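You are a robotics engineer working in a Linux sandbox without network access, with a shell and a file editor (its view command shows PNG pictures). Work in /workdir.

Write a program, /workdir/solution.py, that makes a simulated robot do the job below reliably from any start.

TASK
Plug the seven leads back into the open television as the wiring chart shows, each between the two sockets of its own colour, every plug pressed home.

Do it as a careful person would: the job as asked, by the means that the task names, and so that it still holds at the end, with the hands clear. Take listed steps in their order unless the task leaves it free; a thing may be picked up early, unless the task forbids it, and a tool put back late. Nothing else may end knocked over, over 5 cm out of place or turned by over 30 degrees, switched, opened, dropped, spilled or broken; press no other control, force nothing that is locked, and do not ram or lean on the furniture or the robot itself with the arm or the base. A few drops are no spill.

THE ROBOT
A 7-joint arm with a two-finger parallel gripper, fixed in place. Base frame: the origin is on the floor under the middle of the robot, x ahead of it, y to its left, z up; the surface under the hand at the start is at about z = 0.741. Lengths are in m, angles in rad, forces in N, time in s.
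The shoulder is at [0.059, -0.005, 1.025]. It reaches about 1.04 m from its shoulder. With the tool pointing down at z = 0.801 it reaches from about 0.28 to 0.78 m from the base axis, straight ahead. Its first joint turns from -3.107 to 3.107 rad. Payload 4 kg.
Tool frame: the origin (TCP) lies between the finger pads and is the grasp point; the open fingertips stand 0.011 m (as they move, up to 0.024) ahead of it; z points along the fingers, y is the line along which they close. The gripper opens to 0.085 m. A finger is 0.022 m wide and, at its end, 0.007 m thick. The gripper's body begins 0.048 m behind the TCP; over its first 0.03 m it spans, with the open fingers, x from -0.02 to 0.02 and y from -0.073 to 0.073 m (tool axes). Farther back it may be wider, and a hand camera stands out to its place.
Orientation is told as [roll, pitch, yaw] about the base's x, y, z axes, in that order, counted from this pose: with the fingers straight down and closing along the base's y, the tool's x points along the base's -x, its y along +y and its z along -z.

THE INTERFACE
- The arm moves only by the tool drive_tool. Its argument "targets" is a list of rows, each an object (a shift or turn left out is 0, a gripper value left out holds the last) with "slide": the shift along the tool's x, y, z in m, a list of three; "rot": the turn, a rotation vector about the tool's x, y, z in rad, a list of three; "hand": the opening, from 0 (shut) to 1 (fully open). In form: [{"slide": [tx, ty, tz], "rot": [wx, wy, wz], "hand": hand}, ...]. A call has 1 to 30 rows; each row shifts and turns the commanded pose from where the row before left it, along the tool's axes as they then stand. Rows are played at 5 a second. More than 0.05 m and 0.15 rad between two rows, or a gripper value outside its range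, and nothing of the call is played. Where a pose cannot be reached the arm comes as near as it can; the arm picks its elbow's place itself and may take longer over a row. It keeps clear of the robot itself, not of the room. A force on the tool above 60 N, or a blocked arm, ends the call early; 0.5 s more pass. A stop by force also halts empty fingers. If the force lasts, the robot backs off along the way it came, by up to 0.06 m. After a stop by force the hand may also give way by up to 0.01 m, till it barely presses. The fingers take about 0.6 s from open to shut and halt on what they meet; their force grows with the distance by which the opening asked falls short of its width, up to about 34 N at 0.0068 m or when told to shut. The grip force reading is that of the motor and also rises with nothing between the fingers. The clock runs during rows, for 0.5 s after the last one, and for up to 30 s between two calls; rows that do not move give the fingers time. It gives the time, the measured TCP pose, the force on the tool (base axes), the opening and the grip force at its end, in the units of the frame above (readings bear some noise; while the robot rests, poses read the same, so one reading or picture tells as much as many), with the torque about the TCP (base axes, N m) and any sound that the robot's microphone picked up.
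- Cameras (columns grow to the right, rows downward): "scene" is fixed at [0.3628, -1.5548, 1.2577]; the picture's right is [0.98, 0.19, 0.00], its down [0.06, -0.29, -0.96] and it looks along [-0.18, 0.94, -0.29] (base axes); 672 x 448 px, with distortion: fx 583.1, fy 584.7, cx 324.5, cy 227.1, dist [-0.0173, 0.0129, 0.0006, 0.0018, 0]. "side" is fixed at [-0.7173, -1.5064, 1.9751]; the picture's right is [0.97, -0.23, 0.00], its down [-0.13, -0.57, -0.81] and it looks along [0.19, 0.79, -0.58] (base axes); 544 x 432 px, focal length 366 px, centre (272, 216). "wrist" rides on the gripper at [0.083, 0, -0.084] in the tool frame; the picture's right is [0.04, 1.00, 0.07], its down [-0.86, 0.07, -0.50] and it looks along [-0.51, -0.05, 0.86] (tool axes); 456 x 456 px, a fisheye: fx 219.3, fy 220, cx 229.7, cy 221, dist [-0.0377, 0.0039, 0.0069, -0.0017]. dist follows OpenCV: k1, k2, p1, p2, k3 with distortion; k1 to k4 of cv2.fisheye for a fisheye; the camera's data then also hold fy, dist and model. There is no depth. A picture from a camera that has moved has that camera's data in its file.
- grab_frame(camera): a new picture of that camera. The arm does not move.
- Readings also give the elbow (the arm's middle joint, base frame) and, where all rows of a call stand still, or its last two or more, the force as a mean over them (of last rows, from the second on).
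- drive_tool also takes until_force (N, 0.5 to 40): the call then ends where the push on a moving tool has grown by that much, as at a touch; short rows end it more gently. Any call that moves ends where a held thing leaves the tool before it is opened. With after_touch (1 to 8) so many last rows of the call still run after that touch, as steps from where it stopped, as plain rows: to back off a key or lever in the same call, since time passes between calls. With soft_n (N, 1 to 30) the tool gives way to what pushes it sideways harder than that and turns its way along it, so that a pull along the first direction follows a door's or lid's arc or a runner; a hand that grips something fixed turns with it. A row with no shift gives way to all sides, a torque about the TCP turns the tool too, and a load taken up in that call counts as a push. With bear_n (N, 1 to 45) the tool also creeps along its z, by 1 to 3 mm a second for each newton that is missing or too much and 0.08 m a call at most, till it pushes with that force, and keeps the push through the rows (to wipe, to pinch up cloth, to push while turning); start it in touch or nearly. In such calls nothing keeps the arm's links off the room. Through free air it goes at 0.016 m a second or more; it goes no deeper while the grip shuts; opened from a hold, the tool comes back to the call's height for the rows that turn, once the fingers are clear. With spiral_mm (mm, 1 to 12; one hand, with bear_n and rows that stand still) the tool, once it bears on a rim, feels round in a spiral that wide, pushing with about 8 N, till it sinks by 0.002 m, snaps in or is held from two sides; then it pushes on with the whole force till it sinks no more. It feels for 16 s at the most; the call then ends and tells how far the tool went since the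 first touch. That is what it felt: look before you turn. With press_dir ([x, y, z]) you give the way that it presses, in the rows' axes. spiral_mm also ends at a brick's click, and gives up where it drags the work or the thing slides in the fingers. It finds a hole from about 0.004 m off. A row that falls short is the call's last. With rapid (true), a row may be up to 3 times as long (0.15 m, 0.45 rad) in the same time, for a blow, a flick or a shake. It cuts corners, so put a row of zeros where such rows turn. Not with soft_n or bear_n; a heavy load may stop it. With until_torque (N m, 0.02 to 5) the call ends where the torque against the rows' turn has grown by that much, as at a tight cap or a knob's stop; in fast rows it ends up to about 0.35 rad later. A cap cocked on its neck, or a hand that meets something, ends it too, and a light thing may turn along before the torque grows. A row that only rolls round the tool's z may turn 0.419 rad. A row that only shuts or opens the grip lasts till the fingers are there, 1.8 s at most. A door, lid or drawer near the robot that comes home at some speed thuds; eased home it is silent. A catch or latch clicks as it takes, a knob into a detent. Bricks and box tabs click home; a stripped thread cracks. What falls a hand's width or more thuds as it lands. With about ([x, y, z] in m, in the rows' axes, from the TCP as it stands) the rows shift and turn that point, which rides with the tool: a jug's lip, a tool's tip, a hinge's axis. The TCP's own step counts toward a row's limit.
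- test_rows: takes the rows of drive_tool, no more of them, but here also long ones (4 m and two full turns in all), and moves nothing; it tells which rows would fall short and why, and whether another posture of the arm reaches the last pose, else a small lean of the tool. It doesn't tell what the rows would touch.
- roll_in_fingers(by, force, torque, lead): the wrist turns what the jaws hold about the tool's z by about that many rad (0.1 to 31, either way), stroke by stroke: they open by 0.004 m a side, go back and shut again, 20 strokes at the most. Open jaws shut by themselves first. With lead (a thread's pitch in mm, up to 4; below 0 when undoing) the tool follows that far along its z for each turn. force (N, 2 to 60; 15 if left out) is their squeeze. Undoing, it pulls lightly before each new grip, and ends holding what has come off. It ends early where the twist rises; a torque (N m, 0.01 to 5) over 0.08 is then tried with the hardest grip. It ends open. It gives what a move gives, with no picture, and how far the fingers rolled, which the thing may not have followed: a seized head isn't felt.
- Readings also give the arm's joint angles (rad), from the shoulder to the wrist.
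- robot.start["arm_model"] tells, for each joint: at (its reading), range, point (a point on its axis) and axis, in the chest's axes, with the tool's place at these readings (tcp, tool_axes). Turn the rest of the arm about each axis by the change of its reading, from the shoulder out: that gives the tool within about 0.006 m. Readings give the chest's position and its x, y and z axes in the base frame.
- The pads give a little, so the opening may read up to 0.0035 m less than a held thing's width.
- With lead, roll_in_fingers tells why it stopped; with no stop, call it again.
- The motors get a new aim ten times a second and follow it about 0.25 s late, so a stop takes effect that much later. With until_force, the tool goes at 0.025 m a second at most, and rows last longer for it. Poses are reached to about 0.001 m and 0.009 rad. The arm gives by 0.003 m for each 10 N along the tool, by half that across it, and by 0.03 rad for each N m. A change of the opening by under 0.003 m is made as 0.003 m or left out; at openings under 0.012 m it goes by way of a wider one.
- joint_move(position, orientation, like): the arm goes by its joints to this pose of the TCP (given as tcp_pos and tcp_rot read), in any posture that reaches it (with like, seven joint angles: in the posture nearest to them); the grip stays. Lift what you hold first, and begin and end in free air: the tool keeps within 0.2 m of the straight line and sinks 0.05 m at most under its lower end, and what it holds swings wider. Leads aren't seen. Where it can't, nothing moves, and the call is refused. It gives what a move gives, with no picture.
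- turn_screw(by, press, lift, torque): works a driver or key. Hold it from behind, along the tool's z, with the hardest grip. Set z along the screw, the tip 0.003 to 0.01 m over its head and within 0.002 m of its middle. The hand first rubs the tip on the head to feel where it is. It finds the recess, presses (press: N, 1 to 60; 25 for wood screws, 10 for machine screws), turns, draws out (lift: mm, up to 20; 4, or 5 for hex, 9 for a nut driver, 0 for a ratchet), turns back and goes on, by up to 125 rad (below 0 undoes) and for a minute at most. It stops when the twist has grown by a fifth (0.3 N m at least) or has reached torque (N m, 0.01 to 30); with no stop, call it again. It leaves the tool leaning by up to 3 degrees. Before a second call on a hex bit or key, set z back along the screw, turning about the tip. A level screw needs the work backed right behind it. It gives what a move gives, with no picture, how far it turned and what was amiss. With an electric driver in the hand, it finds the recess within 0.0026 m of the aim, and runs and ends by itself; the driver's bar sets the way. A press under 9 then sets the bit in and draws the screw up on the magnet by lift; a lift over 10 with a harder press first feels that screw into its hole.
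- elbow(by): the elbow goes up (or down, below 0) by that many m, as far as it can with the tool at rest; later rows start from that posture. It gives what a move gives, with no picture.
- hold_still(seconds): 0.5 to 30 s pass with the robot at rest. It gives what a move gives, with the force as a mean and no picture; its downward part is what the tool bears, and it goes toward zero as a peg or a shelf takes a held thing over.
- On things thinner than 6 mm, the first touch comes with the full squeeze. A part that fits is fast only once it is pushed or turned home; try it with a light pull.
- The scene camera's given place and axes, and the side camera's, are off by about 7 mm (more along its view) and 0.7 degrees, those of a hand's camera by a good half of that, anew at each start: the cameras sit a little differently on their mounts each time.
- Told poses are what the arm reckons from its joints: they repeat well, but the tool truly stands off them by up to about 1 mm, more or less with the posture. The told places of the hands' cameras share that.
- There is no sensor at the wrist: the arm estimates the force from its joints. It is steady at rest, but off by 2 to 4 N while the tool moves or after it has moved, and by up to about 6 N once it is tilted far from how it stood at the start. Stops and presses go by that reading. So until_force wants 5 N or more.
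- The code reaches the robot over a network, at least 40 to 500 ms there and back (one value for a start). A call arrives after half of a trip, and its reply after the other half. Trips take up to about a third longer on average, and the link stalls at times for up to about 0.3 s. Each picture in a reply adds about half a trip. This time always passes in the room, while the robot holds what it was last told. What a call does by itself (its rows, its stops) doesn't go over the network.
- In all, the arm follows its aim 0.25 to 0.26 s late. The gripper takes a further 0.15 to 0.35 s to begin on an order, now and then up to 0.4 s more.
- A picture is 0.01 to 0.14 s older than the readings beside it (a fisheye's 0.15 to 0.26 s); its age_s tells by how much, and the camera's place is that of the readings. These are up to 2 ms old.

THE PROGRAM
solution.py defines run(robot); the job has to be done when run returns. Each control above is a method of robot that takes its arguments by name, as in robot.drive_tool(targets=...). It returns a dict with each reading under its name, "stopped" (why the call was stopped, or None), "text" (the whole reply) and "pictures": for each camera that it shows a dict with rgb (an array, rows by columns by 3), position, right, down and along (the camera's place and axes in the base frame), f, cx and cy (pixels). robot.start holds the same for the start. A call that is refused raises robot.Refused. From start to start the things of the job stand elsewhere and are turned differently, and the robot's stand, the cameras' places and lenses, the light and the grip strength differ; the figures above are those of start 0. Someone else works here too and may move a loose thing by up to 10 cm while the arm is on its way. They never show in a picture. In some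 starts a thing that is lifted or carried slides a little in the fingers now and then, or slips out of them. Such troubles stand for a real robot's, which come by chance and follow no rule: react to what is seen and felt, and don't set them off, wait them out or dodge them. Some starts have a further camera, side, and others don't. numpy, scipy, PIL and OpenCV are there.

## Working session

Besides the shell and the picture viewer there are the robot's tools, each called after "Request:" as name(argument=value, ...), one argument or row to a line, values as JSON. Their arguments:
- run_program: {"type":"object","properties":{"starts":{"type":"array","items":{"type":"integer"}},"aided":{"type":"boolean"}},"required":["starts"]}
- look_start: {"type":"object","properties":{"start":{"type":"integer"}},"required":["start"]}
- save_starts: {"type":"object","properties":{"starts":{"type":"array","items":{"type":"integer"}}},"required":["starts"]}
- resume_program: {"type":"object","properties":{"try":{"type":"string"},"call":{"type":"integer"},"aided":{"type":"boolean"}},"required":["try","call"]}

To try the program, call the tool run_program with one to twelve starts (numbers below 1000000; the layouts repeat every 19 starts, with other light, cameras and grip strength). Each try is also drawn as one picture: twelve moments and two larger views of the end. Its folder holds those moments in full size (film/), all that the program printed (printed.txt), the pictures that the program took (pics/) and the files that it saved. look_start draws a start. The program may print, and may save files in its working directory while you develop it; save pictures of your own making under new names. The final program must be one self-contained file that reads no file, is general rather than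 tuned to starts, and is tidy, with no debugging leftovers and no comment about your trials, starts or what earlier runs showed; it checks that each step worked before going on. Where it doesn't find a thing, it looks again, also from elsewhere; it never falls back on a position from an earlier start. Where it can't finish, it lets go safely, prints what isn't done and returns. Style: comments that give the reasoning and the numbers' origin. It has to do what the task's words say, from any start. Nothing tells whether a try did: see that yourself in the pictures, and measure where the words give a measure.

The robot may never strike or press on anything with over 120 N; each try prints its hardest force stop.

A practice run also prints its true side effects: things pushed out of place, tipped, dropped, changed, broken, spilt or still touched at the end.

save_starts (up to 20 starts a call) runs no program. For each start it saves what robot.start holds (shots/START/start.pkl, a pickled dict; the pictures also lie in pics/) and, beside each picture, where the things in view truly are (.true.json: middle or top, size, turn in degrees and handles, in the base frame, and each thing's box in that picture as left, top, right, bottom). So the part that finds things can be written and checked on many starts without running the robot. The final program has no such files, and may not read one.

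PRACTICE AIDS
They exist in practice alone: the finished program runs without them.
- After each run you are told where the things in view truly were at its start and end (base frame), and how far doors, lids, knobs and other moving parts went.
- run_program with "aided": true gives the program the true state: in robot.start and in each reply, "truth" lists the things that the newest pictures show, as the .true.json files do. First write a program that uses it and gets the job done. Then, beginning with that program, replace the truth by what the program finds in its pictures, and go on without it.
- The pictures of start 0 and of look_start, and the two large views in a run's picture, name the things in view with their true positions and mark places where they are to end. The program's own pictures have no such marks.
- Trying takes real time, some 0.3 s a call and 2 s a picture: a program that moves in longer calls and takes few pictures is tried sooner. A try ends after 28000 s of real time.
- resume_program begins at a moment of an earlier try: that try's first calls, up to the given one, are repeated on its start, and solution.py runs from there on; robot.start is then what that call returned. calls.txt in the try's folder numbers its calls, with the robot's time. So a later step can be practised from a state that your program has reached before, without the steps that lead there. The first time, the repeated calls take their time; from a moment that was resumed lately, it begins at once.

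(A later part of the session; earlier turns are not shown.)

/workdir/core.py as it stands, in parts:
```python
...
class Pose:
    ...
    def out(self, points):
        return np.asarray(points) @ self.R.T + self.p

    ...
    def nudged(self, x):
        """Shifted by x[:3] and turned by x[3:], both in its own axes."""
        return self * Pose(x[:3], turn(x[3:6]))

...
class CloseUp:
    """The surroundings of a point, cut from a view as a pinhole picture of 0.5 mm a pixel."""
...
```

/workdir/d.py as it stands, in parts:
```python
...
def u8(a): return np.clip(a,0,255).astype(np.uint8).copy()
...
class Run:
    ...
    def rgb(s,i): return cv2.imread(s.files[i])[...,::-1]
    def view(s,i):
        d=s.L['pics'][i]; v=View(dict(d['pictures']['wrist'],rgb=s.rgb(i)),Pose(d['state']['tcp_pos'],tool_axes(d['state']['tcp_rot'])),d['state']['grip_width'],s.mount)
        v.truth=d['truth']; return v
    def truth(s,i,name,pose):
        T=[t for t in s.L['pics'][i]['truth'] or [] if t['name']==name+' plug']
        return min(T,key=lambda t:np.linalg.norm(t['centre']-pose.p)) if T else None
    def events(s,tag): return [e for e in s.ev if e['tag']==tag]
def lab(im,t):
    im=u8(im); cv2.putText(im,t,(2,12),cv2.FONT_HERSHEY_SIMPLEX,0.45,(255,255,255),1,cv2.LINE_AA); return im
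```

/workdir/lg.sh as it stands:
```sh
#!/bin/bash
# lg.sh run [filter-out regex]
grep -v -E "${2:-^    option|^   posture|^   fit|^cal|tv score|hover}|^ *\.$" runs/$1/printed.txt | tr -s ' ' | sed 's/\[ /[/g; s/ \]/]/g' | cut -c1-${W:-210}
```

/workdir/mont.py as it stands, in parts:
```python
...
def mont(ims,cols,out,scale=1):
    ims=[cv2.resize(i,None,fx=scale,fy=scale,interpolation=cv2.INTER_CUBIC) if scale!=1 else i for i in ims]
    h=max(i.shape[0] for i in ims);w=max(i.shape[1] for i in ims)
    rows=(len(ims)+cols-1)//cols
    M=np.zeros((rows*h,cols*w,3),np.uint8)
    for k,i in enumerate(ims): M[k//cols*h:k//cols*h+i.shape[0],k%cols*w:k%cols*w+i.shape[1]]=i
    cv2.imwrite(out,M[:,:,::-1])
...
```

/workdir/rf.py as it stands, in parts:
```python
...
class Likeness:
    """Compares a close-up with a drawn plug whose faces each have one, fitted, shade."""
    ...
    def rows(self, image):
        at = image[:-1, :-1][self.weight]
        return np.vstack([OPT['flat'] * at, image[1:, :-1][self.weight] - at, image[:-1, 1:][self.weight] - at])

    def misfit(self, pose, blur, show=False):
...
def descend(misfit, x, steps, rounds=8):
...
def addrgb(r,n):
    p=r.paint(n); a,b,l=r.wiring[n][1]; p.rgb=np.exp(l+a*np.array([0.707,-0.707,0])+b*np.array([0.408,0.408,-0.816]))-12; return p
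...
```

View /workdir/start0/pics/000_scene.png

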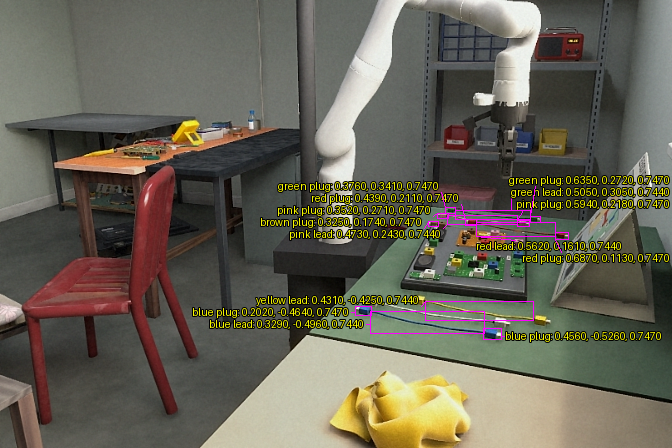

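```bash
cd /workdir; ls runs/008_start0 | head; ./lg.sh 008_start0 | head -150; cat t9.py; cat mont.py
```

```text
calls.txt
film
film.png
log.pkl
pics
printed.txt
solution.py
chart score 0.9 0.22 -0.15 [0.22 -0.01 -0.04]
== green 0 t 68.2 pic 11 call 38 real 65 cpu 19
 tv shift [0.05 -0.21 0.] 0.0001
 plan 5.21 plug [155.03 422.27 -34.5] socket [-25. -48.] closing 1 slant 27.0 gcost 1.73 lean [0.45 -0. 0.89] {'landing': [-0.025, -0.263, -0.041], 'yaw_turn': 0.173, 'elevation': 1.15}
 plan 5.21 plug [155.51 424.13 -34.5] socket [-25. -48.] closing 1 slant 27.0 gcost 1.73 lean [0.45 -0. 0.89] {'landing': [-0.025, -0.263, -0.041], 'yaw_turn': 0.143, 'elevation': 1.15}
 near 0.03 0.78 moved 0.76 [-1.71 0.25 2.51] [-8 -27 0] None TRUE-est [-0.4 -1.7 -5.3] tilt 90
 near 0.012 0.73 moved 1.03 [-0.58 -0.14 -1.31] [-8 -1 0] None TRUE-est [0.4 -1.6 0.6] tilt 90
 near 0 0.69 moved 1.03 [-0.53 -0.06 -1.36] [-8 -1 0] None TRUE-est [0.3 -1.7 0.7] tilt 90
 width 0.0179 wanted 0.018 [-0.4 -0.3 -4.2]
 held 0.64 [-0.61 0.47 -1.44] [0. -1. 0.] TRUE-est [0.2 -0.9 0.8] tilt 90
 held 0.41 [0.76 0.47 -0.54] [0. -1.15 0.] TRUE-est [-0.2 -0.8 2.2] tilt 2
 touch [-0.93 0.09 5.64] [-3.1 -1. 1.3] False
 spiral [0.44 -1.96 -1.06] [-2.2 0.8 0.1] True stopped in row 5: it sank and bears again, or is held from two sides; the commanded pose is now the measured one [0.0007, -0.0018, -0.0066] 0.0179
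 withdrew True None [-1.8 -0.1 -0.7]
== green 1 t 186.1 pic 20 call 82 real 179 cpu 22
 tv shift [-0.26 -0.08 0.] -0.0
 plan 4.72 plug [-25.02 -245. -28.49] socket [-98. 35.] closing 2 slant 42.0 gcost 3.26 lean [-0. -0.67 0.74] {'yaw_turn': 0.0, 'orbit': -2.42}
 plan 1.85 plug [-12.72 -163.08 5.67] socket [-98. 35.] closing 2 slant 18.0 gcost 0.22 lean [-0. -0.31 0.95] {'yaw_turn': 0.039, 'orbit': -2.527}
 near 0.03 0.5 moved 0.3 [0.1 -0.01 -1.19] [-98 52 81] None TRUE-est [73.5 37.5 21.8] tilt 56
 near 0.012 0.47 moved 0.59 [-0.3 -0.62 0.28] [-92 56 89] None TRUE-est [70.5 41.6 24.7] tilt 56
 near 0 0.42 moved 6.12 [4.73 -3.74 -1.26] [-86 35 41] None TRUE-est [75.2 -20.7 32.] tilt 56
 near 0.012 0.34 moved 5.52 [4.6 0.1 -3.18] [-92 4 42] None TRUE-est [73.1 -43.4 3.3] tilt 56
green lead: its plug slid out of reach
 withdrew True None [-2.4 0.4 -0.9]
== green 1 t 227.2 pic 28 call 112 real 205 cpu 24
 tv shift [0.06 0.1 0.] -0.0002
 plan 7.36 plug [-41.32 -235.83 -28.62] socket [-98. 35.] closing 1 slant 39.0 gcost 4.94 lean [0.63 -0. 0.78] {'yaw_turn': 1.232, 'orbit': -2.333}
 plan 5.19 plug [-40.96 -235.9 -28.1] socket [-98. 35.] closing 1 slant 39.0 gcost 2.71 lean [0.63 -0. 0.78] {'yaw_turn': 1.292, 'orbit': -2.335}
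 near 0.03 0.65 moved 0.42 [0.05 0.85 -1.98] [-67 30 3] None TRUE-est [1. -0.4 1.] tilt 56
 near 0.012 0.58 moved 1.0 [1.27 0.68 -5.35] [-72 12 4] None TRUE-est [-0.1 -1.1 2.7] tilt 56
 near 0 0.58 moved 0.95 [1.63 1.2 -6.21] [-74 5 5] None TRUE-est [0.6 -1.2 3.2] tilt 56
 width 0.0182 wanted 0.018 [-0.9 0.2 -1.8]
 held 0.42 [-0.3 0.65 -0.53] [-0. -2.22 -0.] TRUE-est [1.5 -1.4 -0.7] tilt 56
 held 0.34 [0.66 0.24 -0.53] [0. 2.36 -0.] TRUE-est [0.8 -1. -0.5] tilt 5
 touch [0.62 -0.02 5.97] [-1.5 0.2 0.6] False
 spiral [0.6 -2.34 3.77] [-0.3 2.8 8.6] False None [-0.0005, -0.0025, -0.002] 0.0179
 held 0.27 [-0.35 0.98 0.09] [-0. 2.7 0.] TRUE-est [0.1 -0.2 0.5] tilt 1
 touch [0.4 0.15 5.17] [-0.2 0. 2.] False
 spiral [1.88 -0.27 -5.33] [-2.3 -1.5 -0.4] True stopped in row 5: it sank and bears again, or is held from two sides; the commanded pose is now the measured one [0.0012, -0.0006, -0.0106] 0.0179
 withdrew True None [-1.2 -0.8 1.3]
== red 0 t 379.0 pic 47 call 189 real 376 cpu 30
 tv shift [0.07 -0.11 0.] -0.0003
 plan 4.45 plug [225.29 270.6 -34.5] socket [30. 62.] closing 1 slant 27.0 gcost 1.73 lean [0.45 -0. 0.89] {'landing': [0.03, 0.277, -0.041], 'yaw_turn': 0.256, 'elevation': 1.9}
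 plan 4.73 plug [226.42 272.2 -34.5] socket [30. 62.] closing 1 slant 27.0 gcost 1.73 lean [0.45 -0. 0.89] {'landing': [0.03, 0.277, -0.041], 'yaw_turn': 0.276, 'elevation': 1.15}
 near 0.03 0.76 moved 0.49 [-1.39 0.46 2.55] [-15 -26 -2] None TRUE-est [-0.7 -1. -5.] tilt 90
 near 0.012 0.65 moved 0.84 [-0.39 0.16 -1.15] [-14 -2 0] None TRUE-est [0.1 -1.3 0.5] tilt 90
 near 0 0.65 moved 0.72 [-0.21 0.17 -1.18] [-15 -2 0] None TRUE-est [-0.1 -1.3 0.5] tilt 90
 width 0.0179 wanted 0.018 [-1.6 0. -4.4]
 held 0.5 [-0.73 0.7 -0.26] [0. -1.3 -0.] TRUE-est [0.1 -1.5 -0.3] tilt 90
 held 0.47 [-0.59 0.69 -1.37] [-0. -0.43 -0.] TRUE-est [0.3 0. 1.8] tilt 1
 touch [-0.19 0.27 6.05] [-1.4 -1.2 0.7] False
 spiral [0.67 -2.65 5.35] [6.4 13. 8.2] False None [0.0002, -0.003, -0.0006] 0.0179
 held 0.46 [0.11 0.34 -1.32] [-0. 3.49 0.] TRUE-est [-1.1 0.4 2.1] tilt 7
 touch [0.44 0.04 5.75] [-2.1 0. 1.7] False
 spiral [6.12 -1.89 3.66] [3.3 13.7 7.9] False None [0.0054, -0.0028, -0.0018] 0.0179
 held 0.2 [1.43 0.37 -0.73] [-0. 5.46 -0.] TRUE-est [-3. -0.3 -0.5] tilt 18
 touch [0.4 0.44 5.05] [-1.3 -0.7 -0.4] False
 spiral [-5.94 -2.84 -3.27] [-1.4 -0.9 1.] False stopped in row 5: it sank and bears again, or is held from two sides; the commanded pose is now the measured one [-0.0069, -0.0025, -0.008] 0.0179
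 held 0.19 [-2.54 0.48 -0.25] [0. 6.18 0.] TRUE-est [-0.2 -0.7 -1.] tilt 28
red lead: its plug did not snap in
 withdrew True None [-1.7 -0.4 -0.5]
== red 0 t 547.3 pic 59 call 254 real 595 cpu 33
 tv shift [-0.19 0.24 0.] 0.0002
 plan 2.06 plug [28.19 35.04 3.24] socket [30. 62.] closing 1 slant 18.0 gcost 0.28 lean [0.31 0. 0.95] {'landing': [0.03, 0.277, -0.041], 'yaw_turn': 1.065, 'elevation': 1.6}
red lead: its plug is not where it was expected
 withdrew True None [-2.4 -0.1 -1.]
== red 0 t 621.4 pic 72 call 298 real 645 cpu 36
 tv shift [0.01 -0.16 0.] -0.0
 plan 2.13 plug [28.42 34.88 3.21] socket [30. 62.] closing 1 slant 21.0 gcost 0.35 lean [0.36 -0. 0.93] {'landing': [0.03, 0.277, -0.041], 'yaw_turn': 1.058, 'elevation': 1.6}
 plan 1.95 plug [28.92 34.39 3.24] socket [30. 62.] closing 1 slant 15.0 gcost 0.13 lean [0.26 -0. 0.97] {'landing': [0.03, 0.277, -0.041], 'yaw_turn': 1.221, 'elevation': 1.6}
 near 0.03 0.58 moved 1.15 [-0.75 -0. -1.52] [108 86 -6] None TRUE-est [1.1 0.3 -1.3] tilt 7
 near 0.012 0.53 moved 1.51 [-0.49 -0.29 -1.8] [-66 88 -1] None TRUE-est [0.9 0.4 -0.3] tilt 7
 near 0 0.48 moved 0.75 [-0.69 0.82 -1.52] [-73 79 -6] None TRUE-est [1.4 0.4 -0.7] tilt 7
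 width 0.0179 wanted 0.018 [-1.1 -0.1 -0.3]
 held 0.44 [1.52 -0.66 1.49] [0. 0.32 -0.] TRUE-est [-0.1 0.9 -2.1] tilt 7
 held 0.6 [-0.11 -0.62 0.11] [-0. 4.68 -0.] TRUE-est [-0.1 0.6 -2.4] tilt 4
 touch [0.56 -0.66 6.51] [-1.9 -1.2 2.2] False
 spiral [-2.4 -0.21 -1.19] [-0.2 -1.2 -1.6] True stopped in row 5: it sank and bears again, or is held from two sides; the commanded pose is now the measured one [-0.0029, 0.0006, -0.0078] 0.0179
 withdrew True None [-1.5 -1.6 0.4]
== red 1 t 746.3 pic 90 call 367 real 781 cpu 41
 tv shift [-0.05 -0.15 0.] -0.0004
 plan 2.64 plug [29.98 259. -28.51] socket [30. -48.] closing 2 slant 33.0 gcost 1.4 lean [-0. -0.54 0.84] {'yaw_turn': -3.142, 'orbit': -3.142}
 plan 14.31 plug [24.53 246.09 -30.81] socket [30. -48.] closing 1 slant 48.0 gcost 8.19 lean [0.74 -0. 0.67] {'yaw_turn': -1.101, 'orbit': 3.112}
red lead: the arm did not get over its plug
 withdrew True None [0.1 0.1 -3.1]
== blue 0 t 769.5 pic 94 call 382 real 796 cpu 42
 tv shift [0.02 -0.14 0.] -0.0006
 plan 3.86 plug [72.29 -391.14 -34.5] socket [58. -100.] closing 1 slant 27.0 gcost 1.73 lean [-0.45 -0. 0.89] {'landing': [0.036, -0.314, -0.041], 'yaw_turn': -2.998, 'elevation': 1.6}
 plan 3.86 plug [73.19 -390.05 -34.5] socket [58. -100.] closing 1 slant 27.0 gcost 1.73 lean [-0.45 0. 0.89] {'landing': [0.036, -0.314, -0.041], 'yaw_turn': -3.026, 'elevation': 1.6}
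 near 0.03 0.87 moved 0.21 [-1.09 0.34 2.46] [-6 -26 1] None TRUE-est [-1.4 -1.7 -5.1] tilt 90
 near 0.012 0.81 moved 0.83 [-0.3 -0.43 -1.27] [-7 -1 0] None TRUE-est [-0.4 -1. 0.2] tilt 90
 near 0 0.8 moved 0.76 [-0.18 -0.18 -1.46] [-7 0 0] None TRUE-est [-0.5 -1.3 0.4] tilt 90
 width 0.0179 wanted 0.018 [-0.1 0.8 -3.8]
 held 0.68 [-0.76 0.83 -0.56] [0. 0.72 0.] TRUE-est [0.9 -1.1 -0.3] tilt 90
 held 0.35 [-0.6 0.69 -1.96] [-0. -0.21 -0.] TRUE-est [0.9 -0.3 1.6] tilt 1
 touch [-0.07 0.42 7.62] [-0.1 0.5 -2.7] False
 spiral [0.23 0.56 -2.48] [-1.9 1.1 -1.2] True stopped in row 5: it sank and bears again, or is held from two sides; the commanded pose is now the measured one [0.0003, 0.0, -0.0098] 0.0179
 withdrew True None [1. 0. -1.5]
== blue 1 t 862.3 pic 103 call 423 real 905 cpu 44
 tv shift [-0.29 0.37 0.] -0.0003
 plan 1.46 plug [37.39 -295.93 -28.49] socket [112. -10.] closing 2 slant 24.0 gcost 0.52 lean [0. 0.41 0.91] {'yaw_turn': 3.247, 'orbit': 2.706}
blue lead: no room to take its plug
 withdrew True None [-3.9 -1.1 0.6]
== blue 1 t 890.3 pic 107 call 438 real 922 cpu 44
 tv shift [-0.31 0.38 0.] -0.0007
 plan 3.5 plug [61.04 -262.93 -28.35] socket [112. -10.] closing 2 slant 36.0 gcost 2.62 lean [-0. 0.59 0.81] {'yaw_turn': 3.78, 'orbit': 2.583}
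 plan 4.61 plug [61.89 -263.16 -28.16] socket [112. -10.] closing 2 slant 36.0 gcost 3.74 lean [-0. 0.59 0.81] {'yaw_turn': 3.833, 'orbit': 2.578}
 near 0.03 0.74 moved 0.13 [-0.02 -0.2 -1.95] [-129 8 107] None TRUE-est [0.3 1. -0.7] tilt 77
 near 0.012 0.77 moved 0.1 [-0.12 -0.02 -0.39] [-128 6 104] None TRUE-est [0.6 -0.6 -0.4] tilt 77
 near 0 0.8 moved 0.19 [-0.05 -0.2 -0.31] [-128 6 105] None TRUE-est [0.5 -0.7 -0.1] tilt 77
 width 0.0122 wanted 0.012 [-1.3 -1.4 1.3]
 held 0.63 [-0.22 -0.51 -0.64] [-0. -0. 7.23] TRUE-est [1.2 -2.5 0.3] tilt 77
 held 0.37 [-0.37 -1.32 -0.18] [0. -0. 1.03] TRUE-est [1.5 -1.1 -0.1] tilt 1
 touch [0.51 0.35 7.82] [-0.1 -0.9 1.7] False
 spiral [0.67 2.59 -1.18] [-0.7 -1.8 1.3] True stopped in row 5: it sank and bears again, or is held from two sides; the commanded pose is now the measured one [0.0007, 0.0021, -0.0086] 0.0122
 withdrew True None [-2.6 -0.9 -0.8]
== yellow 0 t 1009.0 pic 125 call 505 real 1044 cpu 47
 tv shift [0.25 -0.11 0.] -0.0007
 plan 6.42 plug [160.63 -306.52 -31.38] socket [-25. -105.] closing 1 slant 33.0 gcost 2.69 lean [-0.54 -0. 0.84] {'landing': [-0.025, -0.32, -0.041], 'yaw_turn': -3.038, 'elevation': 1.6}
 plan 3.77 plug [158.38 -305.7 -30.09] socket [-25. -105.] closing 1 slant 27.0 gcost 0.74 lean [-0.45 -0. 0.89] {'landing': [-0.025, -0.32, -0.041], 'yaw_turn': -3.002, 'elevation': 1.6}
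 near 0.03 0.87 moved 0.68 [1.85 -0.68 -3.26] [-12 5 -12] None TRUE-est [1.1 -0.3 -1.6] tilt 90
 near 0.012 0.8 moved 0.45 [1.7 -0.83 -3.47] [-11 4 -11] None TRUE-est [1.1 -0.2 -1.5] tilt 90
 near 0 0.78 moved 0.22 [1.92 -0.62 -3.75] [-11 3 -11] None TRUE-est [0.9 -0.5 -1.4] tilt 90
 width 0.0179 wanted 0.018 [0. 0.5 -4.]
 held 0.58 [-0. 1.83 -0.26] [0. -1.74 -0.] TRUE-est [2.4 -1.7 -5.2] tilt 90
 held 0.36 [0.72 0.9 -0.31] [-0. -2.59 0.] TRUE-est [68.4 157.6 -22.8] tilt 76
 touch [-0.33 0.26 9.86] [-1. -0.6 -2.3] False
 spiral [-4.81 0.83 -0.45] [0.6 0.8 -2.4] True stopped in row 5: it sank and bears again, or is held from two sides; the commanded pose is now the measured one [-0.0044, 0.0012, -0.0101] 0.0179
 withdrew True None [-0.2 0.8 -1.9]
== yellow 1 t 1122.8 pic 134 call 551 real 1170 cpu 50
 tv shift [-0. -0. 0.] -0.0005
 plan 1.8 plug [-25.02 -302. -28.49] socket [-98. -45.] closing 2 slant 24.0 gcost 0.52 lean [-0. -0.41 0.91] {'yaw_turn': 0.0, 'orbit': -2.258}
yellow lead: no room to take its plug
 withdrew True None [-1.3 -2.6 0.1]
== yellow 1 t 1154.0 pic 138 call 567 real 1188 cpu 51
 tv shift [1.02 0.45 0.] -0.0006
 tv shift [-0.01 -0.07 0.] 0.0
 plan 7.91 plug [-4.78 -262.52 -27.8] socket [-98. -45.] closing 2 slant 36.0 gcost 5.97 lean [0. -0.59 0.81] {'yaw_turn': 0.609, 'orbit': -2.386}
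 plan 9.36 plug [30.63 -168.72 8.85] socket [-98. -45.] closing 1 slant 45.0 gcost 5.16 lean [0.71 0. 0.71] {'yaw_turn': 1.608, 'orbit': 3.307}
 near 0.03 0.48 moved 14.97 [2.3 14.97 2.3] [-90 -45 2] None TRUE-est [-42.9 -55.6 31.2] tilt 0
yellow lead: its plug slid out of reach
 withdrew True None [-1. -1.3 0.4]
== yellow 1 t 1246.2 pic 153 call 621 real 1245 cpu 54
 tv shift [-1.03 -0.09 0.] 0.0001
 tv shift [-0.19 -0.01 0.] 0.0004
 plan 8.03 plug [-3.15 -262.76 -27.74] socket [-98. -45.] closing 2 slant 36.0 gcost 6.09 lean [0. -0.59 0.81] {'yaw_turn': 0.602, 'orbit': -2.396}
 plan 7.39 plug [-1.29 -261.54 -24.12] socket [-98. -45.] closing 2 slant 45.0 gcost 5.45 lean [0. -0.71 0.71] {'yaw_turn': 0.585, 'orbit': -2.409}
 near 0.03 0.52 moved 1.13 [-1.19 -0.02 0.51] [-126 17 116] None TRUE-est [1.9 -4. 2.1] tilt 78
 near 0.012 0.43 moved 1.16 [-0.86 -0.65 -1.42] [-128 13 114] None TRUE-est [1. -2.5 1.9] tilt 78
 near 0 0.41 moved 0.85 [-0.73 -0.39 -0.22] [-128 13 108] None TRUE-est [1.5 -3.8 1.9] tilt 78
# offline planner dry run
from d import *
import core,io,contextlib
class FR:
    Refused=Exception
for s in eval(sys.argv[1]):
    tv,m,ch,col,P,vs=scene(s); r=FR(); r.start=pickle.load(open(f'shots/{s}/start.pkl','rb'))
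    job=Job(r); job.room=Room(tv,ch); job.leads=sorted([Lead(n,col[n][0],P[n]) for n in col],key=lambda lead: abs(SOCKETS[lead.sockets, 1].mean()))
    with contextlib.redirect_stdout(io.StringIO()):
        for l in job.leads: job.spot(l,vs)
    print('START',s,tv.p,[len(l.loose) for l in job.leads])
    for l in job.leads:
        for k in range(2):
            t=time.time(); o=io.StringIO()
            try:
                with contextlib.redirect_stdout(o): plan=job.plan(l,l.loose)
            except Setback as e: print(l.name,k,e); l.seated=list(l.sockets); l.loose=[]; break
            L=o.getvalue().splitlines(); print(l.name[:3],k,f'{time.time()-t:.1f}s',' '.join((L[-2][16:]+L[-1]).split()))
            l.seated.append(plan.socket); l.loose=[]
            if k==0:
                landing = plan.route.keywords['landing']
                out = unit((landing - tv.out(SOCKETS[plan.socket])) * (1, 1, 0))
                R = turn(azimuth(out) * UP) @ turn((0, 0.3, 0)) @ turn((np.pi / 2, 0, 0))
                l.loose = [Pose(landing - 0.018 * out + 0.012 * UP, R)]
import sys,cv2,numpy as np,pickle
def mont(ims,cols,out,scale=1):
    ims=[cv2.resize(i,None,fx=scale,fy=scale,interpolation=cv2.INTER_CUBIC) if scale!=1 else i for i in ims]
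    h=max(i.shape[0] for i in ims);w=max(i.shape[1] for i in ims)
    rows=(len(ims)+cols-1)//cols
    M=np.zeros((rows*h,cols*w,3),np.uint8)
    for k,i in enumerate(ims): M[k//cols*h:k//cols*h+i.shape[0],k%cols*w:k%cols*w+i.shape[1]]=i
    cv2.imwrite(out,M[:,:,::-1])
if __name__=='__main__':
    L=pickle.load(open(sys.argv[1]+'/log.pkl','rb'))
    idx=eval(sys.argv[2]); 
    mont([list(L[i]['pictures'].values())[0]['rgb'] for i in idx if i<len(L)],int(sys.argv[3]),sys.argv[5] if len(sys.argv)>5 else 'v/m.png',float(sys.argv[4]))
```

View /workdir/runs/008_start0/film.png

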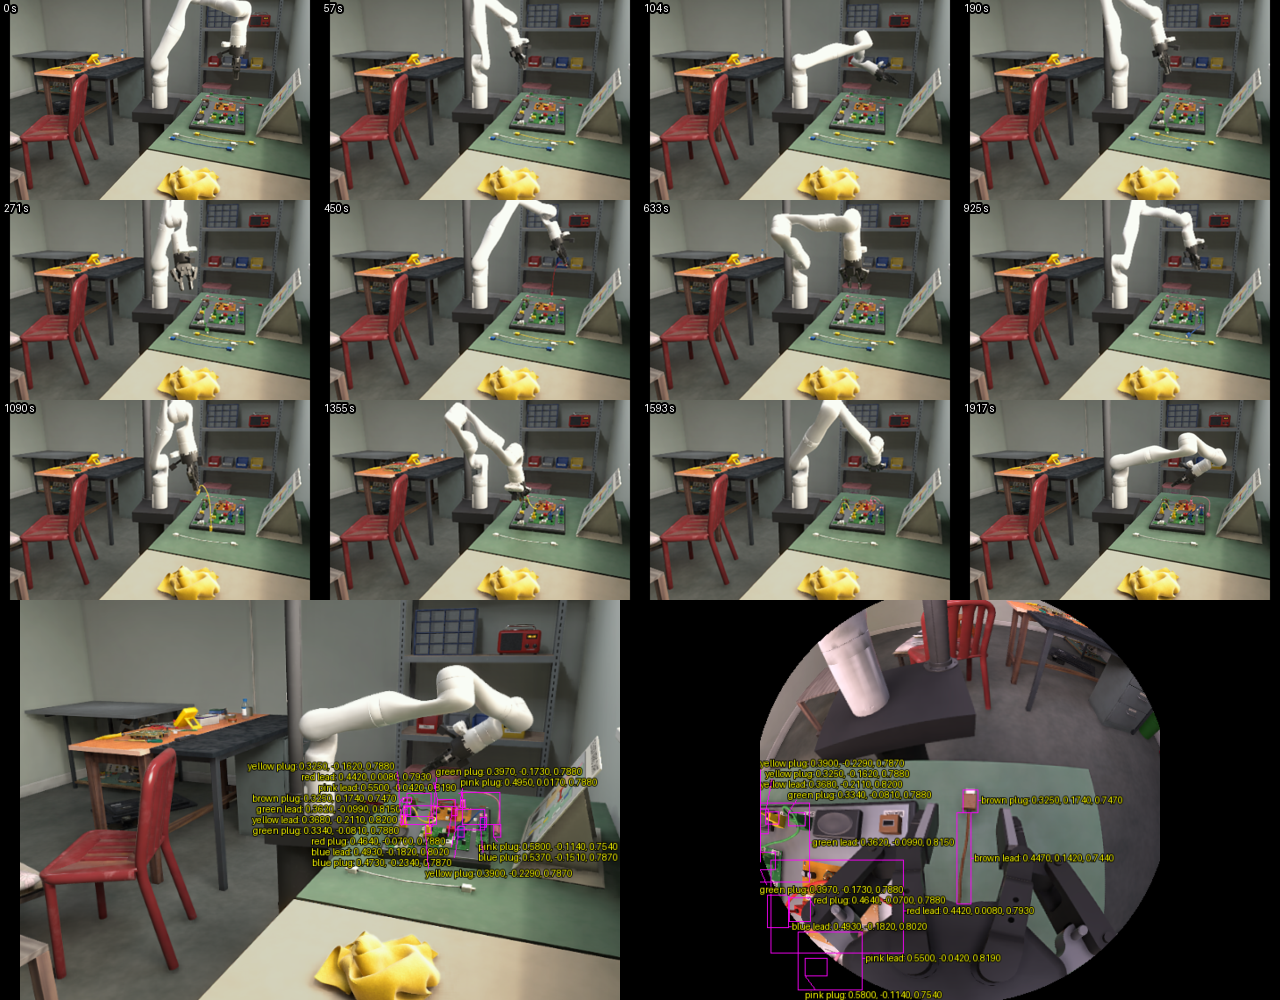

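```bash
cd /workdir; cat > t11.py <<'E'
from d import *
r=Run(sys.argv[1]); idx=eval(sys.argv[2])
mont([lab(r.rgb(i),str(i)) for i in idx],int(sys.argv[3]) if len(sys.argv)>3 else 3,'v/m.png',float(sys.argv[4]) if len(sys.argv)>4 else 1)
E
python3 t11.py 008_start0 "[103,104,106,118,120,123]"
```

```text
(no output)
```

View /workdir/v/m.png

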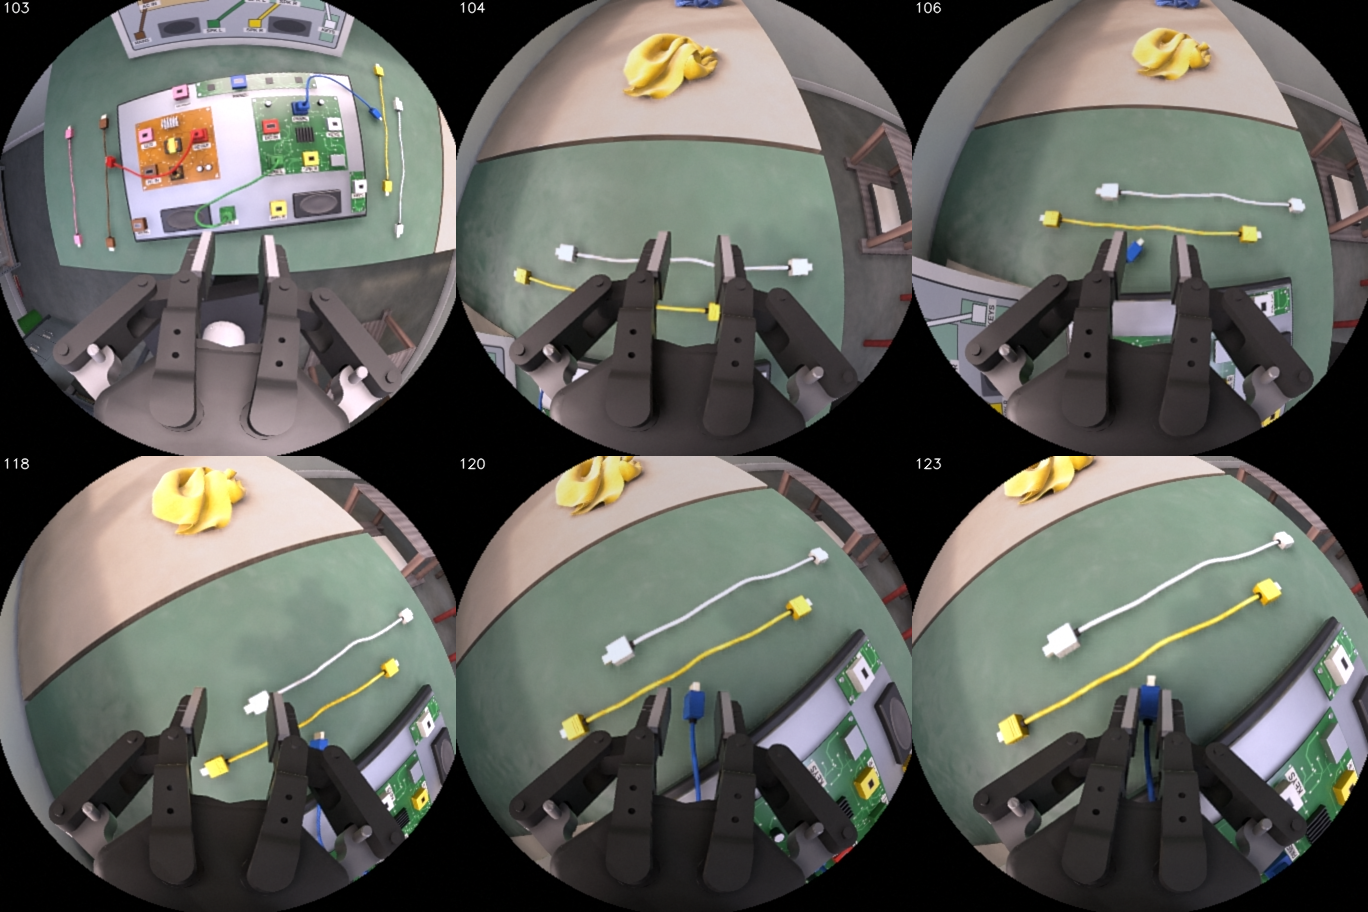

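```bash
cd /workdir; cat > t12.py <<'E'
from rf import *
ims=[]
for n in ['008_start%d'%s for s in (0,2,3,6)]:
    r=Run(n)
    for e in r.events('held'):
        v=r.view(e['pic']); p=addrgb(r,e['name']); g=v.tool*e['guess']; C=CloseUp(v,g.p,p); cl=e['closing']
        C.marks[...,3]=1
        L=Likeness(C,p,[g]); base=(L.rows(L.rgb-L.behind)**2).sum()
        free=np.array([1,1,1,0,0,0.0]); free[3+cl]=1
        f=lambda x: L.misfit(g.nudged(x[:6]*free),np.exp(x[6]))
        c,x=descend(f,np.zeros(7),np.array([1e-4]*3+[0.01]*3+[0.03]),12); q=g.nudged(x[:6]*free)
        t=r.truth(e['pic'],e['name'],q)
        te=((t['centre']-q.out((0.004,0,0)))@q.R*1e3).round(1) if t else None
        print(len(ims),n[-1],e['name'][:3],cl,f'{c/base:.2f}',(x[:3]*1e3).round(1),round(np.degrees(x[3+cl])),'tilt est',round(np.degrees(np.arccos(-q.R[2,0]))),'true',t and t['tilt'],te)
        ims.append(lab(cv2.resize(u8(L.misfit(q,np.exp(x[6]),True)),(220,130),interpolation=cv2.INTER_CUBIC),str(len(ims))))
mont(ims,6,'v/m.png')
E
python3 t12.py
```

```text
0 0 gre 1 0.28 [-3.2 -0.1  3.6] 2 tilt est 87 true 90 [ 3.  -0.3 -3.9]
1 0 gre 1 0.44 [-4.7 -0.5  8.8] 5 tilt est 5 true 2 [ 5.8  0.2 -6.1]
2 0 gre 1 0.28 [-2.6 -0.4  5.2] 5 tilt est 56 true 56 [ 4.3 -0.3 -5.6]
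3 0 gre 1 0.54 [ 1.6  0.8 -5.5] -1 tilt est 1 true 5 [-0.1 -1.5  4.2]
4 0 gre 1 0.44 [-0.1  0.5 -4.5] -3 tilt est 2 true 1 [0.1 0.3 4.7]
5 0 red 1 0.27 [ 0.1  0.6 -1.8] -1 tilt est 91 true 90 [-0.7 -1.4  1.3]
6 0 red 1 0.57 [-1.1  0.  -0.9] 2 tilt est 2 true 1 [0.7 0.7 1.5]
7 0 red 1 0.53 [ 0.7  0.2 -2.9] 5 tilt est 5 true 7 [-1.8  0.6  3.7]
8 0 red 1 0.54 [-1.8  0.4  2.8] 7 tilt est 7 true 18 [ 0.6 -0.3 -3.6]
9 0 red 1 0.57 [-0.4  0.6  2.6] -2 tilt est 2 true 28 [-2.7 -0.9 -4.4]
10 0 red 1 0.58 [ 5.5 -0.8  6.4] 5 tilt est 8 true 7 [-3.4  1.  -6.9]
11 0 red 1 0.35 [ 2.7 -0.4  3.6] 8 tilt est 8 true 4 [-2.3  0.4 -6. ]
12 0 blu 1 0.41 [-3.6 -0.1  5. ] 5 tilt est 85 true 90 [ 4.2 -0.1 -5.3]
13 0 blu 1 0.23 [ 1.4  0.5 -6.1] -2 tilt est 2 true 1 [-1.  -0.1  5.7]
14 0 blu 2 0.26 [-1.3  0.8 -0.1] 3 tilt est 80 true 77 [ 2.4 -3.5 -0.2]
15 0 blu 2 0.48 [ 1.7 -7.9 -0.6] 1 tilt est 1 true 1 [-0.5  5.6  0.3]
16 0 yel 1 0.41 [ 3.1  0.7 -6.4] 0 tilt est 90 true 90 [-0.5 -0.6  1.2]
17 0 yel 1 0.33 [ 1.6  0.3 -4.6] 4 tilt est 3 true 76 [ 69.4 158.3 -10.5]
18 0 yel 2 0.46 [ 1.8 -7.6  0.1] 1 tilt est 80 true 79 [0.6 2.2 0.8]
19 0 yel 2 0.43 [ 1.8 -7.7 -0.8] 1 tilt est 2 true 2 [0.2 2.  0.8]
20 0 yel 2 0.69 [ 1.3 -3.3 -0. ] 4 tilt est 4 true 5 [-2.8 -2.6 -0.8]
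21 0 yel 2 0.77 [ 2.3 -1.4  0.5] -23 tilt est 32 true 9 [-4.8 -3.7 -1.2]
22 0 pin 1 0.34 [ 4.2  0.4 -6.4] -3 tilt est 93 true 90 [-2.  -0.9  5.2]
23 0 pin 1 0.27 [ 3.7  0.3 -5.5] -6 tilt est 6 true 3 [-0.9  0.   4.9]
24 0 pin 1 0.41 [  2.2   0.6 -12.1] 8 tilt est 8 true 12 [-4.7 -0.1  8.7]
25 0 pin 1 0.39 [ 3.   0.3 -6.4] -1 tilt est 1 true 2 [-1.2  0.5  5.4]
26 0 pin 2 0.40 [  1.  -10.6   0. ] -2 tilt est 96 true 90 [-2.4  8.3  0.7]
27 0 pin 2 0.37 [  0.3 -11.1  -0.3] -2 tilt est 2 true 8 [-0.5  7.7  0.7]
28 0 pin 2 0.63 [  1.8 -11.4  -1.2] 3 tilt est 3 true 12 [-4.1  8.8  1. ]
29 0 pin 2 0.74 [  2.1 -14.7  -0.4] -3 tilt est 9 true 37 [-6.  10.3  0.1]
30 0 pin 2 0.63 [ -0.7 -10.3  -0.2] -7 tilt est 9 true 34 [0.9 5.7 0.3]
31 2 red 1 0.22 [ 0.8 -0.8 -3. ] -2 tilt est 92 true 90 [-1.1  0.6  2.4]
32 2 red 1 0.55 [ 0.4 -0.8 -3.3] -3 tilt est 3 true 6 [0.7 0.6 3.2]
33 2 red 1 0.28 [ 0.7 -1.3 -2.8] -1 tilt est 64 true 63 [0.2 0.1 3.4]
34 2 red 1 0.67 [-0.4 -0.8  0.3] 6 tilt est 6 true 3 [ 1.3 -0.7  1. ]
35 2 red 1 0.45 [-1.6 -0.7  7.7] -6 tilt est 2 true 2 [ 0.7 -0.4 -5.6]
36 2 red 1 0.47 [-3.5 -0.4  9. ] -4 tilt est 3 true 60 [-10.8  -0.  -10.5]
37 2 red 1 0.66 [ 1.3 -0.1 -6.7] 19 tilt est 24 true 65 [-17.4  -0.1   0.7]
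38 2 yel 1 0.47 [ 2.5  0.2 -6.9] -3 tilt est 93 true 90 [-0.8  0.6  2.4]
39 2 yel 1 0.53 [ 2.4 -0.7 -4.7] -4 tilt est 5 true 6 [1.2 0.4 2.2]
40 2 yel 1 0.49 [-0.9 -0.6  3.5] -4 tilt est 4 true 3 [ 1.9  0.2 -6.8]
41 3 gre 1 0.26 [-1.6 -0.9  2.3] 0 tilt est 90 true 90 [ 1.6  1.2 -1.9]
42 3 gre 1 0.50 [ 0.5 -0.  -1.8] 4 tilt est 4 true 3 [-0.2  0.8  4. ]
43 3 gre 1 0.35 [ 1.1  0.2 -3.7] -2 tilt est 2 true 7 [-1.1 -0.2  5.1]
44 3 gre 1 0.42 [ 1.7  0.2 -5.4] -2 tilt est 2 true 11 [-2.8 -0.4  5.7]
45 3 gre 1 0.46 [-0.3  0.1  0.2] -4 tilt est 4 true 10 [-1.5 -0.2  0.4]
46 3 gre 1 0.39 [-2.   0.9 -5.5] 10 tilt est 80 true 67 [-0.4 -1.1  8. ]
47 3 gre 1 0.47 [1.2 0.1 3.9] -10 tilt est 10 true 10 [-0.4 -0.6 -3.4]
48 3 gre 1 0.30 [ 0.2 -0.4  3.8] -1 tilt est 2 true 5 [ 0.4 -0.2 -3.8]
49 3 gre 1 0.29 [-0.9  0.1  6.1] -9 tilt est 9 true 11 [-0.5 -0.7 -5.1]
50 3 gre 1 0.42 [ 7.9 -0.3  6.2] 11 tilt est 2 true 57 [-20.6   0.1  -8.7]
51 3 pin 1 0.38 [ 2.2 -0.2 -7.2] -6 tilt est 96 true 90 [-2.3  0.4  7.3]
52 3 pin 1 0.53 [ 2.   0.2 -7.7] -7 tilt est 7 true 1 [-0.9 -0.8  8.3]
53 3 pin 1 0.50 [ 1.2  0.2 -2.2] -13 tilt est 13 true 1 [ 0.3 -0.9  3.5]
54 3 pin 1 0.51 [ 1.1  0.4 -5.7] 1 tilt est 2 true 5 [-1.3 -0.8  7.7]
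55 3 pin 1 0.72 [ 0.8  0.4 -4. ] -4 tilt est 3 true 16 [-1.7 -1.   4.1]
56 3 bro 1 0.22 [-3.1 -0.7  2.7] 0 tilt est 90 true 90 [ 2.4  0.8 -2.8]
57 3 bro 1 0.52 [-0.1 -0.  -0.3] 3 tilt est 3 true 3 [ 0.2 -0.3  1.1]
58 3 whi 1 0.27 [-0.5 -0.5 15.8] -10 tilt est 95 true 90 [-2.4  1.5 -7.3]
59 3 whi 1 0.38 [  5.7   0.3 -13.9] -3 tilt est 93 true 90 [-1.2 -0.7  6.2]
60 3 whi 1 0.53 [  3.5   0.2 -13.5] 14 tilt est 14 true 4 [-1.3 -1.1  9.9]
61 3 whi 1 0.57 [  2.7   2.5 -17.9] 28 tilt est 30 true 36 [-7.3 -3.  20.3]
62 3 whi 1 0.57 [-3.6  0.9 -3.5] 43 tilt est 52 true 45 [ 2.2 -0.7 12.8]
63 3 whi 1 0.50 [ 0.8  0.8 -7.4] 28 tilt est 28 true 36 [-0.6 -0.8 11.8]
64 6 gre 1 0.30 [-0.  -0.6 -0.3] -1 tilt est 91 true 90 [0.1 1.1 0.4]
65 6 gre 1 0.37 [ 1.  -0.1 -3. ] -1 tilt est 1 true 2 [-2.2 -0.3  5. ]
66 6 gre 1 0.44 [ 0.7 -0.5 -1.9] -1 tilt est 1 true 5 [-2.3 -0.3  3.4]
67 6 gre 1 0.39 [ 0.3 -0.1 -1.3] -4 tilt est 4 true 2 [-1.8 -0.2  3.1]
68 6 blu 1 0.25 [-0.9 -0.5  0.7] -2 tilt est 92 true 90 [-0.5  0.9  0.6]
69 6 blu 1 0.29 [-1.3 -0.5  2.1] 4 tilt est 3 true 1 [0.2 0.2 2.2]
70 6 blu 1 0.27 [ 0.6 -0.2 -2.9] 1 tilt est 6 true 7 [-2.4 -0.5  6.9]
71 6 pin 1 0.38 [ 3.4  0.1 -5.8] -3 tilt est 93 true 88 [-2.3  0.3  5.9]
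72 6 pin 1 0.50 [-0.2 -0.5  0.4] 5 tilt est 5 true 2 [1.3 0.3 0.5]
73 6 pin 1 0.41 [ 1.9  0.  -6.4] -4 tilt est 4 true 1 [-2.9  0.2  8. ]
74 6 pin 1 0.40 [  3.    0.1 -10.2] 0 tilt est 1 true 7 [-4.8  0.4 11.7]
75 6 pin 1 0.37 [ 2.3  0.2 -9.7] -1 tilt est 1 true 7 [-3.9  0.3 11. ]
76 6 pin 2 0.57 [ 0.1 -7.7  0.5] -2 tilt est 92 true 90 [-1.9  6.3 -0.2]
77 6 pin 2 0.34 [ 0.4 -8.6  0. ] 1 tilt est 0 true 3 [-0.8  5.6  0.6]
78 6 pin 2 0.61 [  2.9 -12.5   0. ] 17 tilt est 8 true 4 [ 0.  10.7 -0. ]
79 6 pin 2 0.70 [1.6 5.3 0.7] -2 tilt est 2 true 8 [-3.3 -9.8 -0.3]
80 6 pin 2 0.65 [ 0.5 12.4  0.7] -29 tilt est 39 true 10 [  1.9 -14.1  -0.6]
81 6 pin 1 0.57 [ 1.3 -0.1 -5.3] -3 tilt est 61 true 57 [-1.2  0.5  3.7]
82 6 pin 1 0.38 [ 1.  -0.2 -3.8] 3 tilt est 3 true 2 [0.4 0.6 3. ]
83 6 pin 1 0.47 [-0.1 -0.3 -2.6] -2 tilt est 2 true 7 [ 0.2 -0.4  3.7]
84 6 whi 1 0.65 [ 3.9  0.3 -9.9] -11 tilt est 101 true None None
85 6 whi 1 0.48 [ 1.6  0.  -6.9] -4 tilt est 4 true None None
86 6 whi 2 0.33 [ 0.2 -2.8 -0.4] 2 tilt est 84 true None None
87 6 whi 2 0.49 [-0.3 -2.1  0.4] 0 tilt est 0 true None None
```

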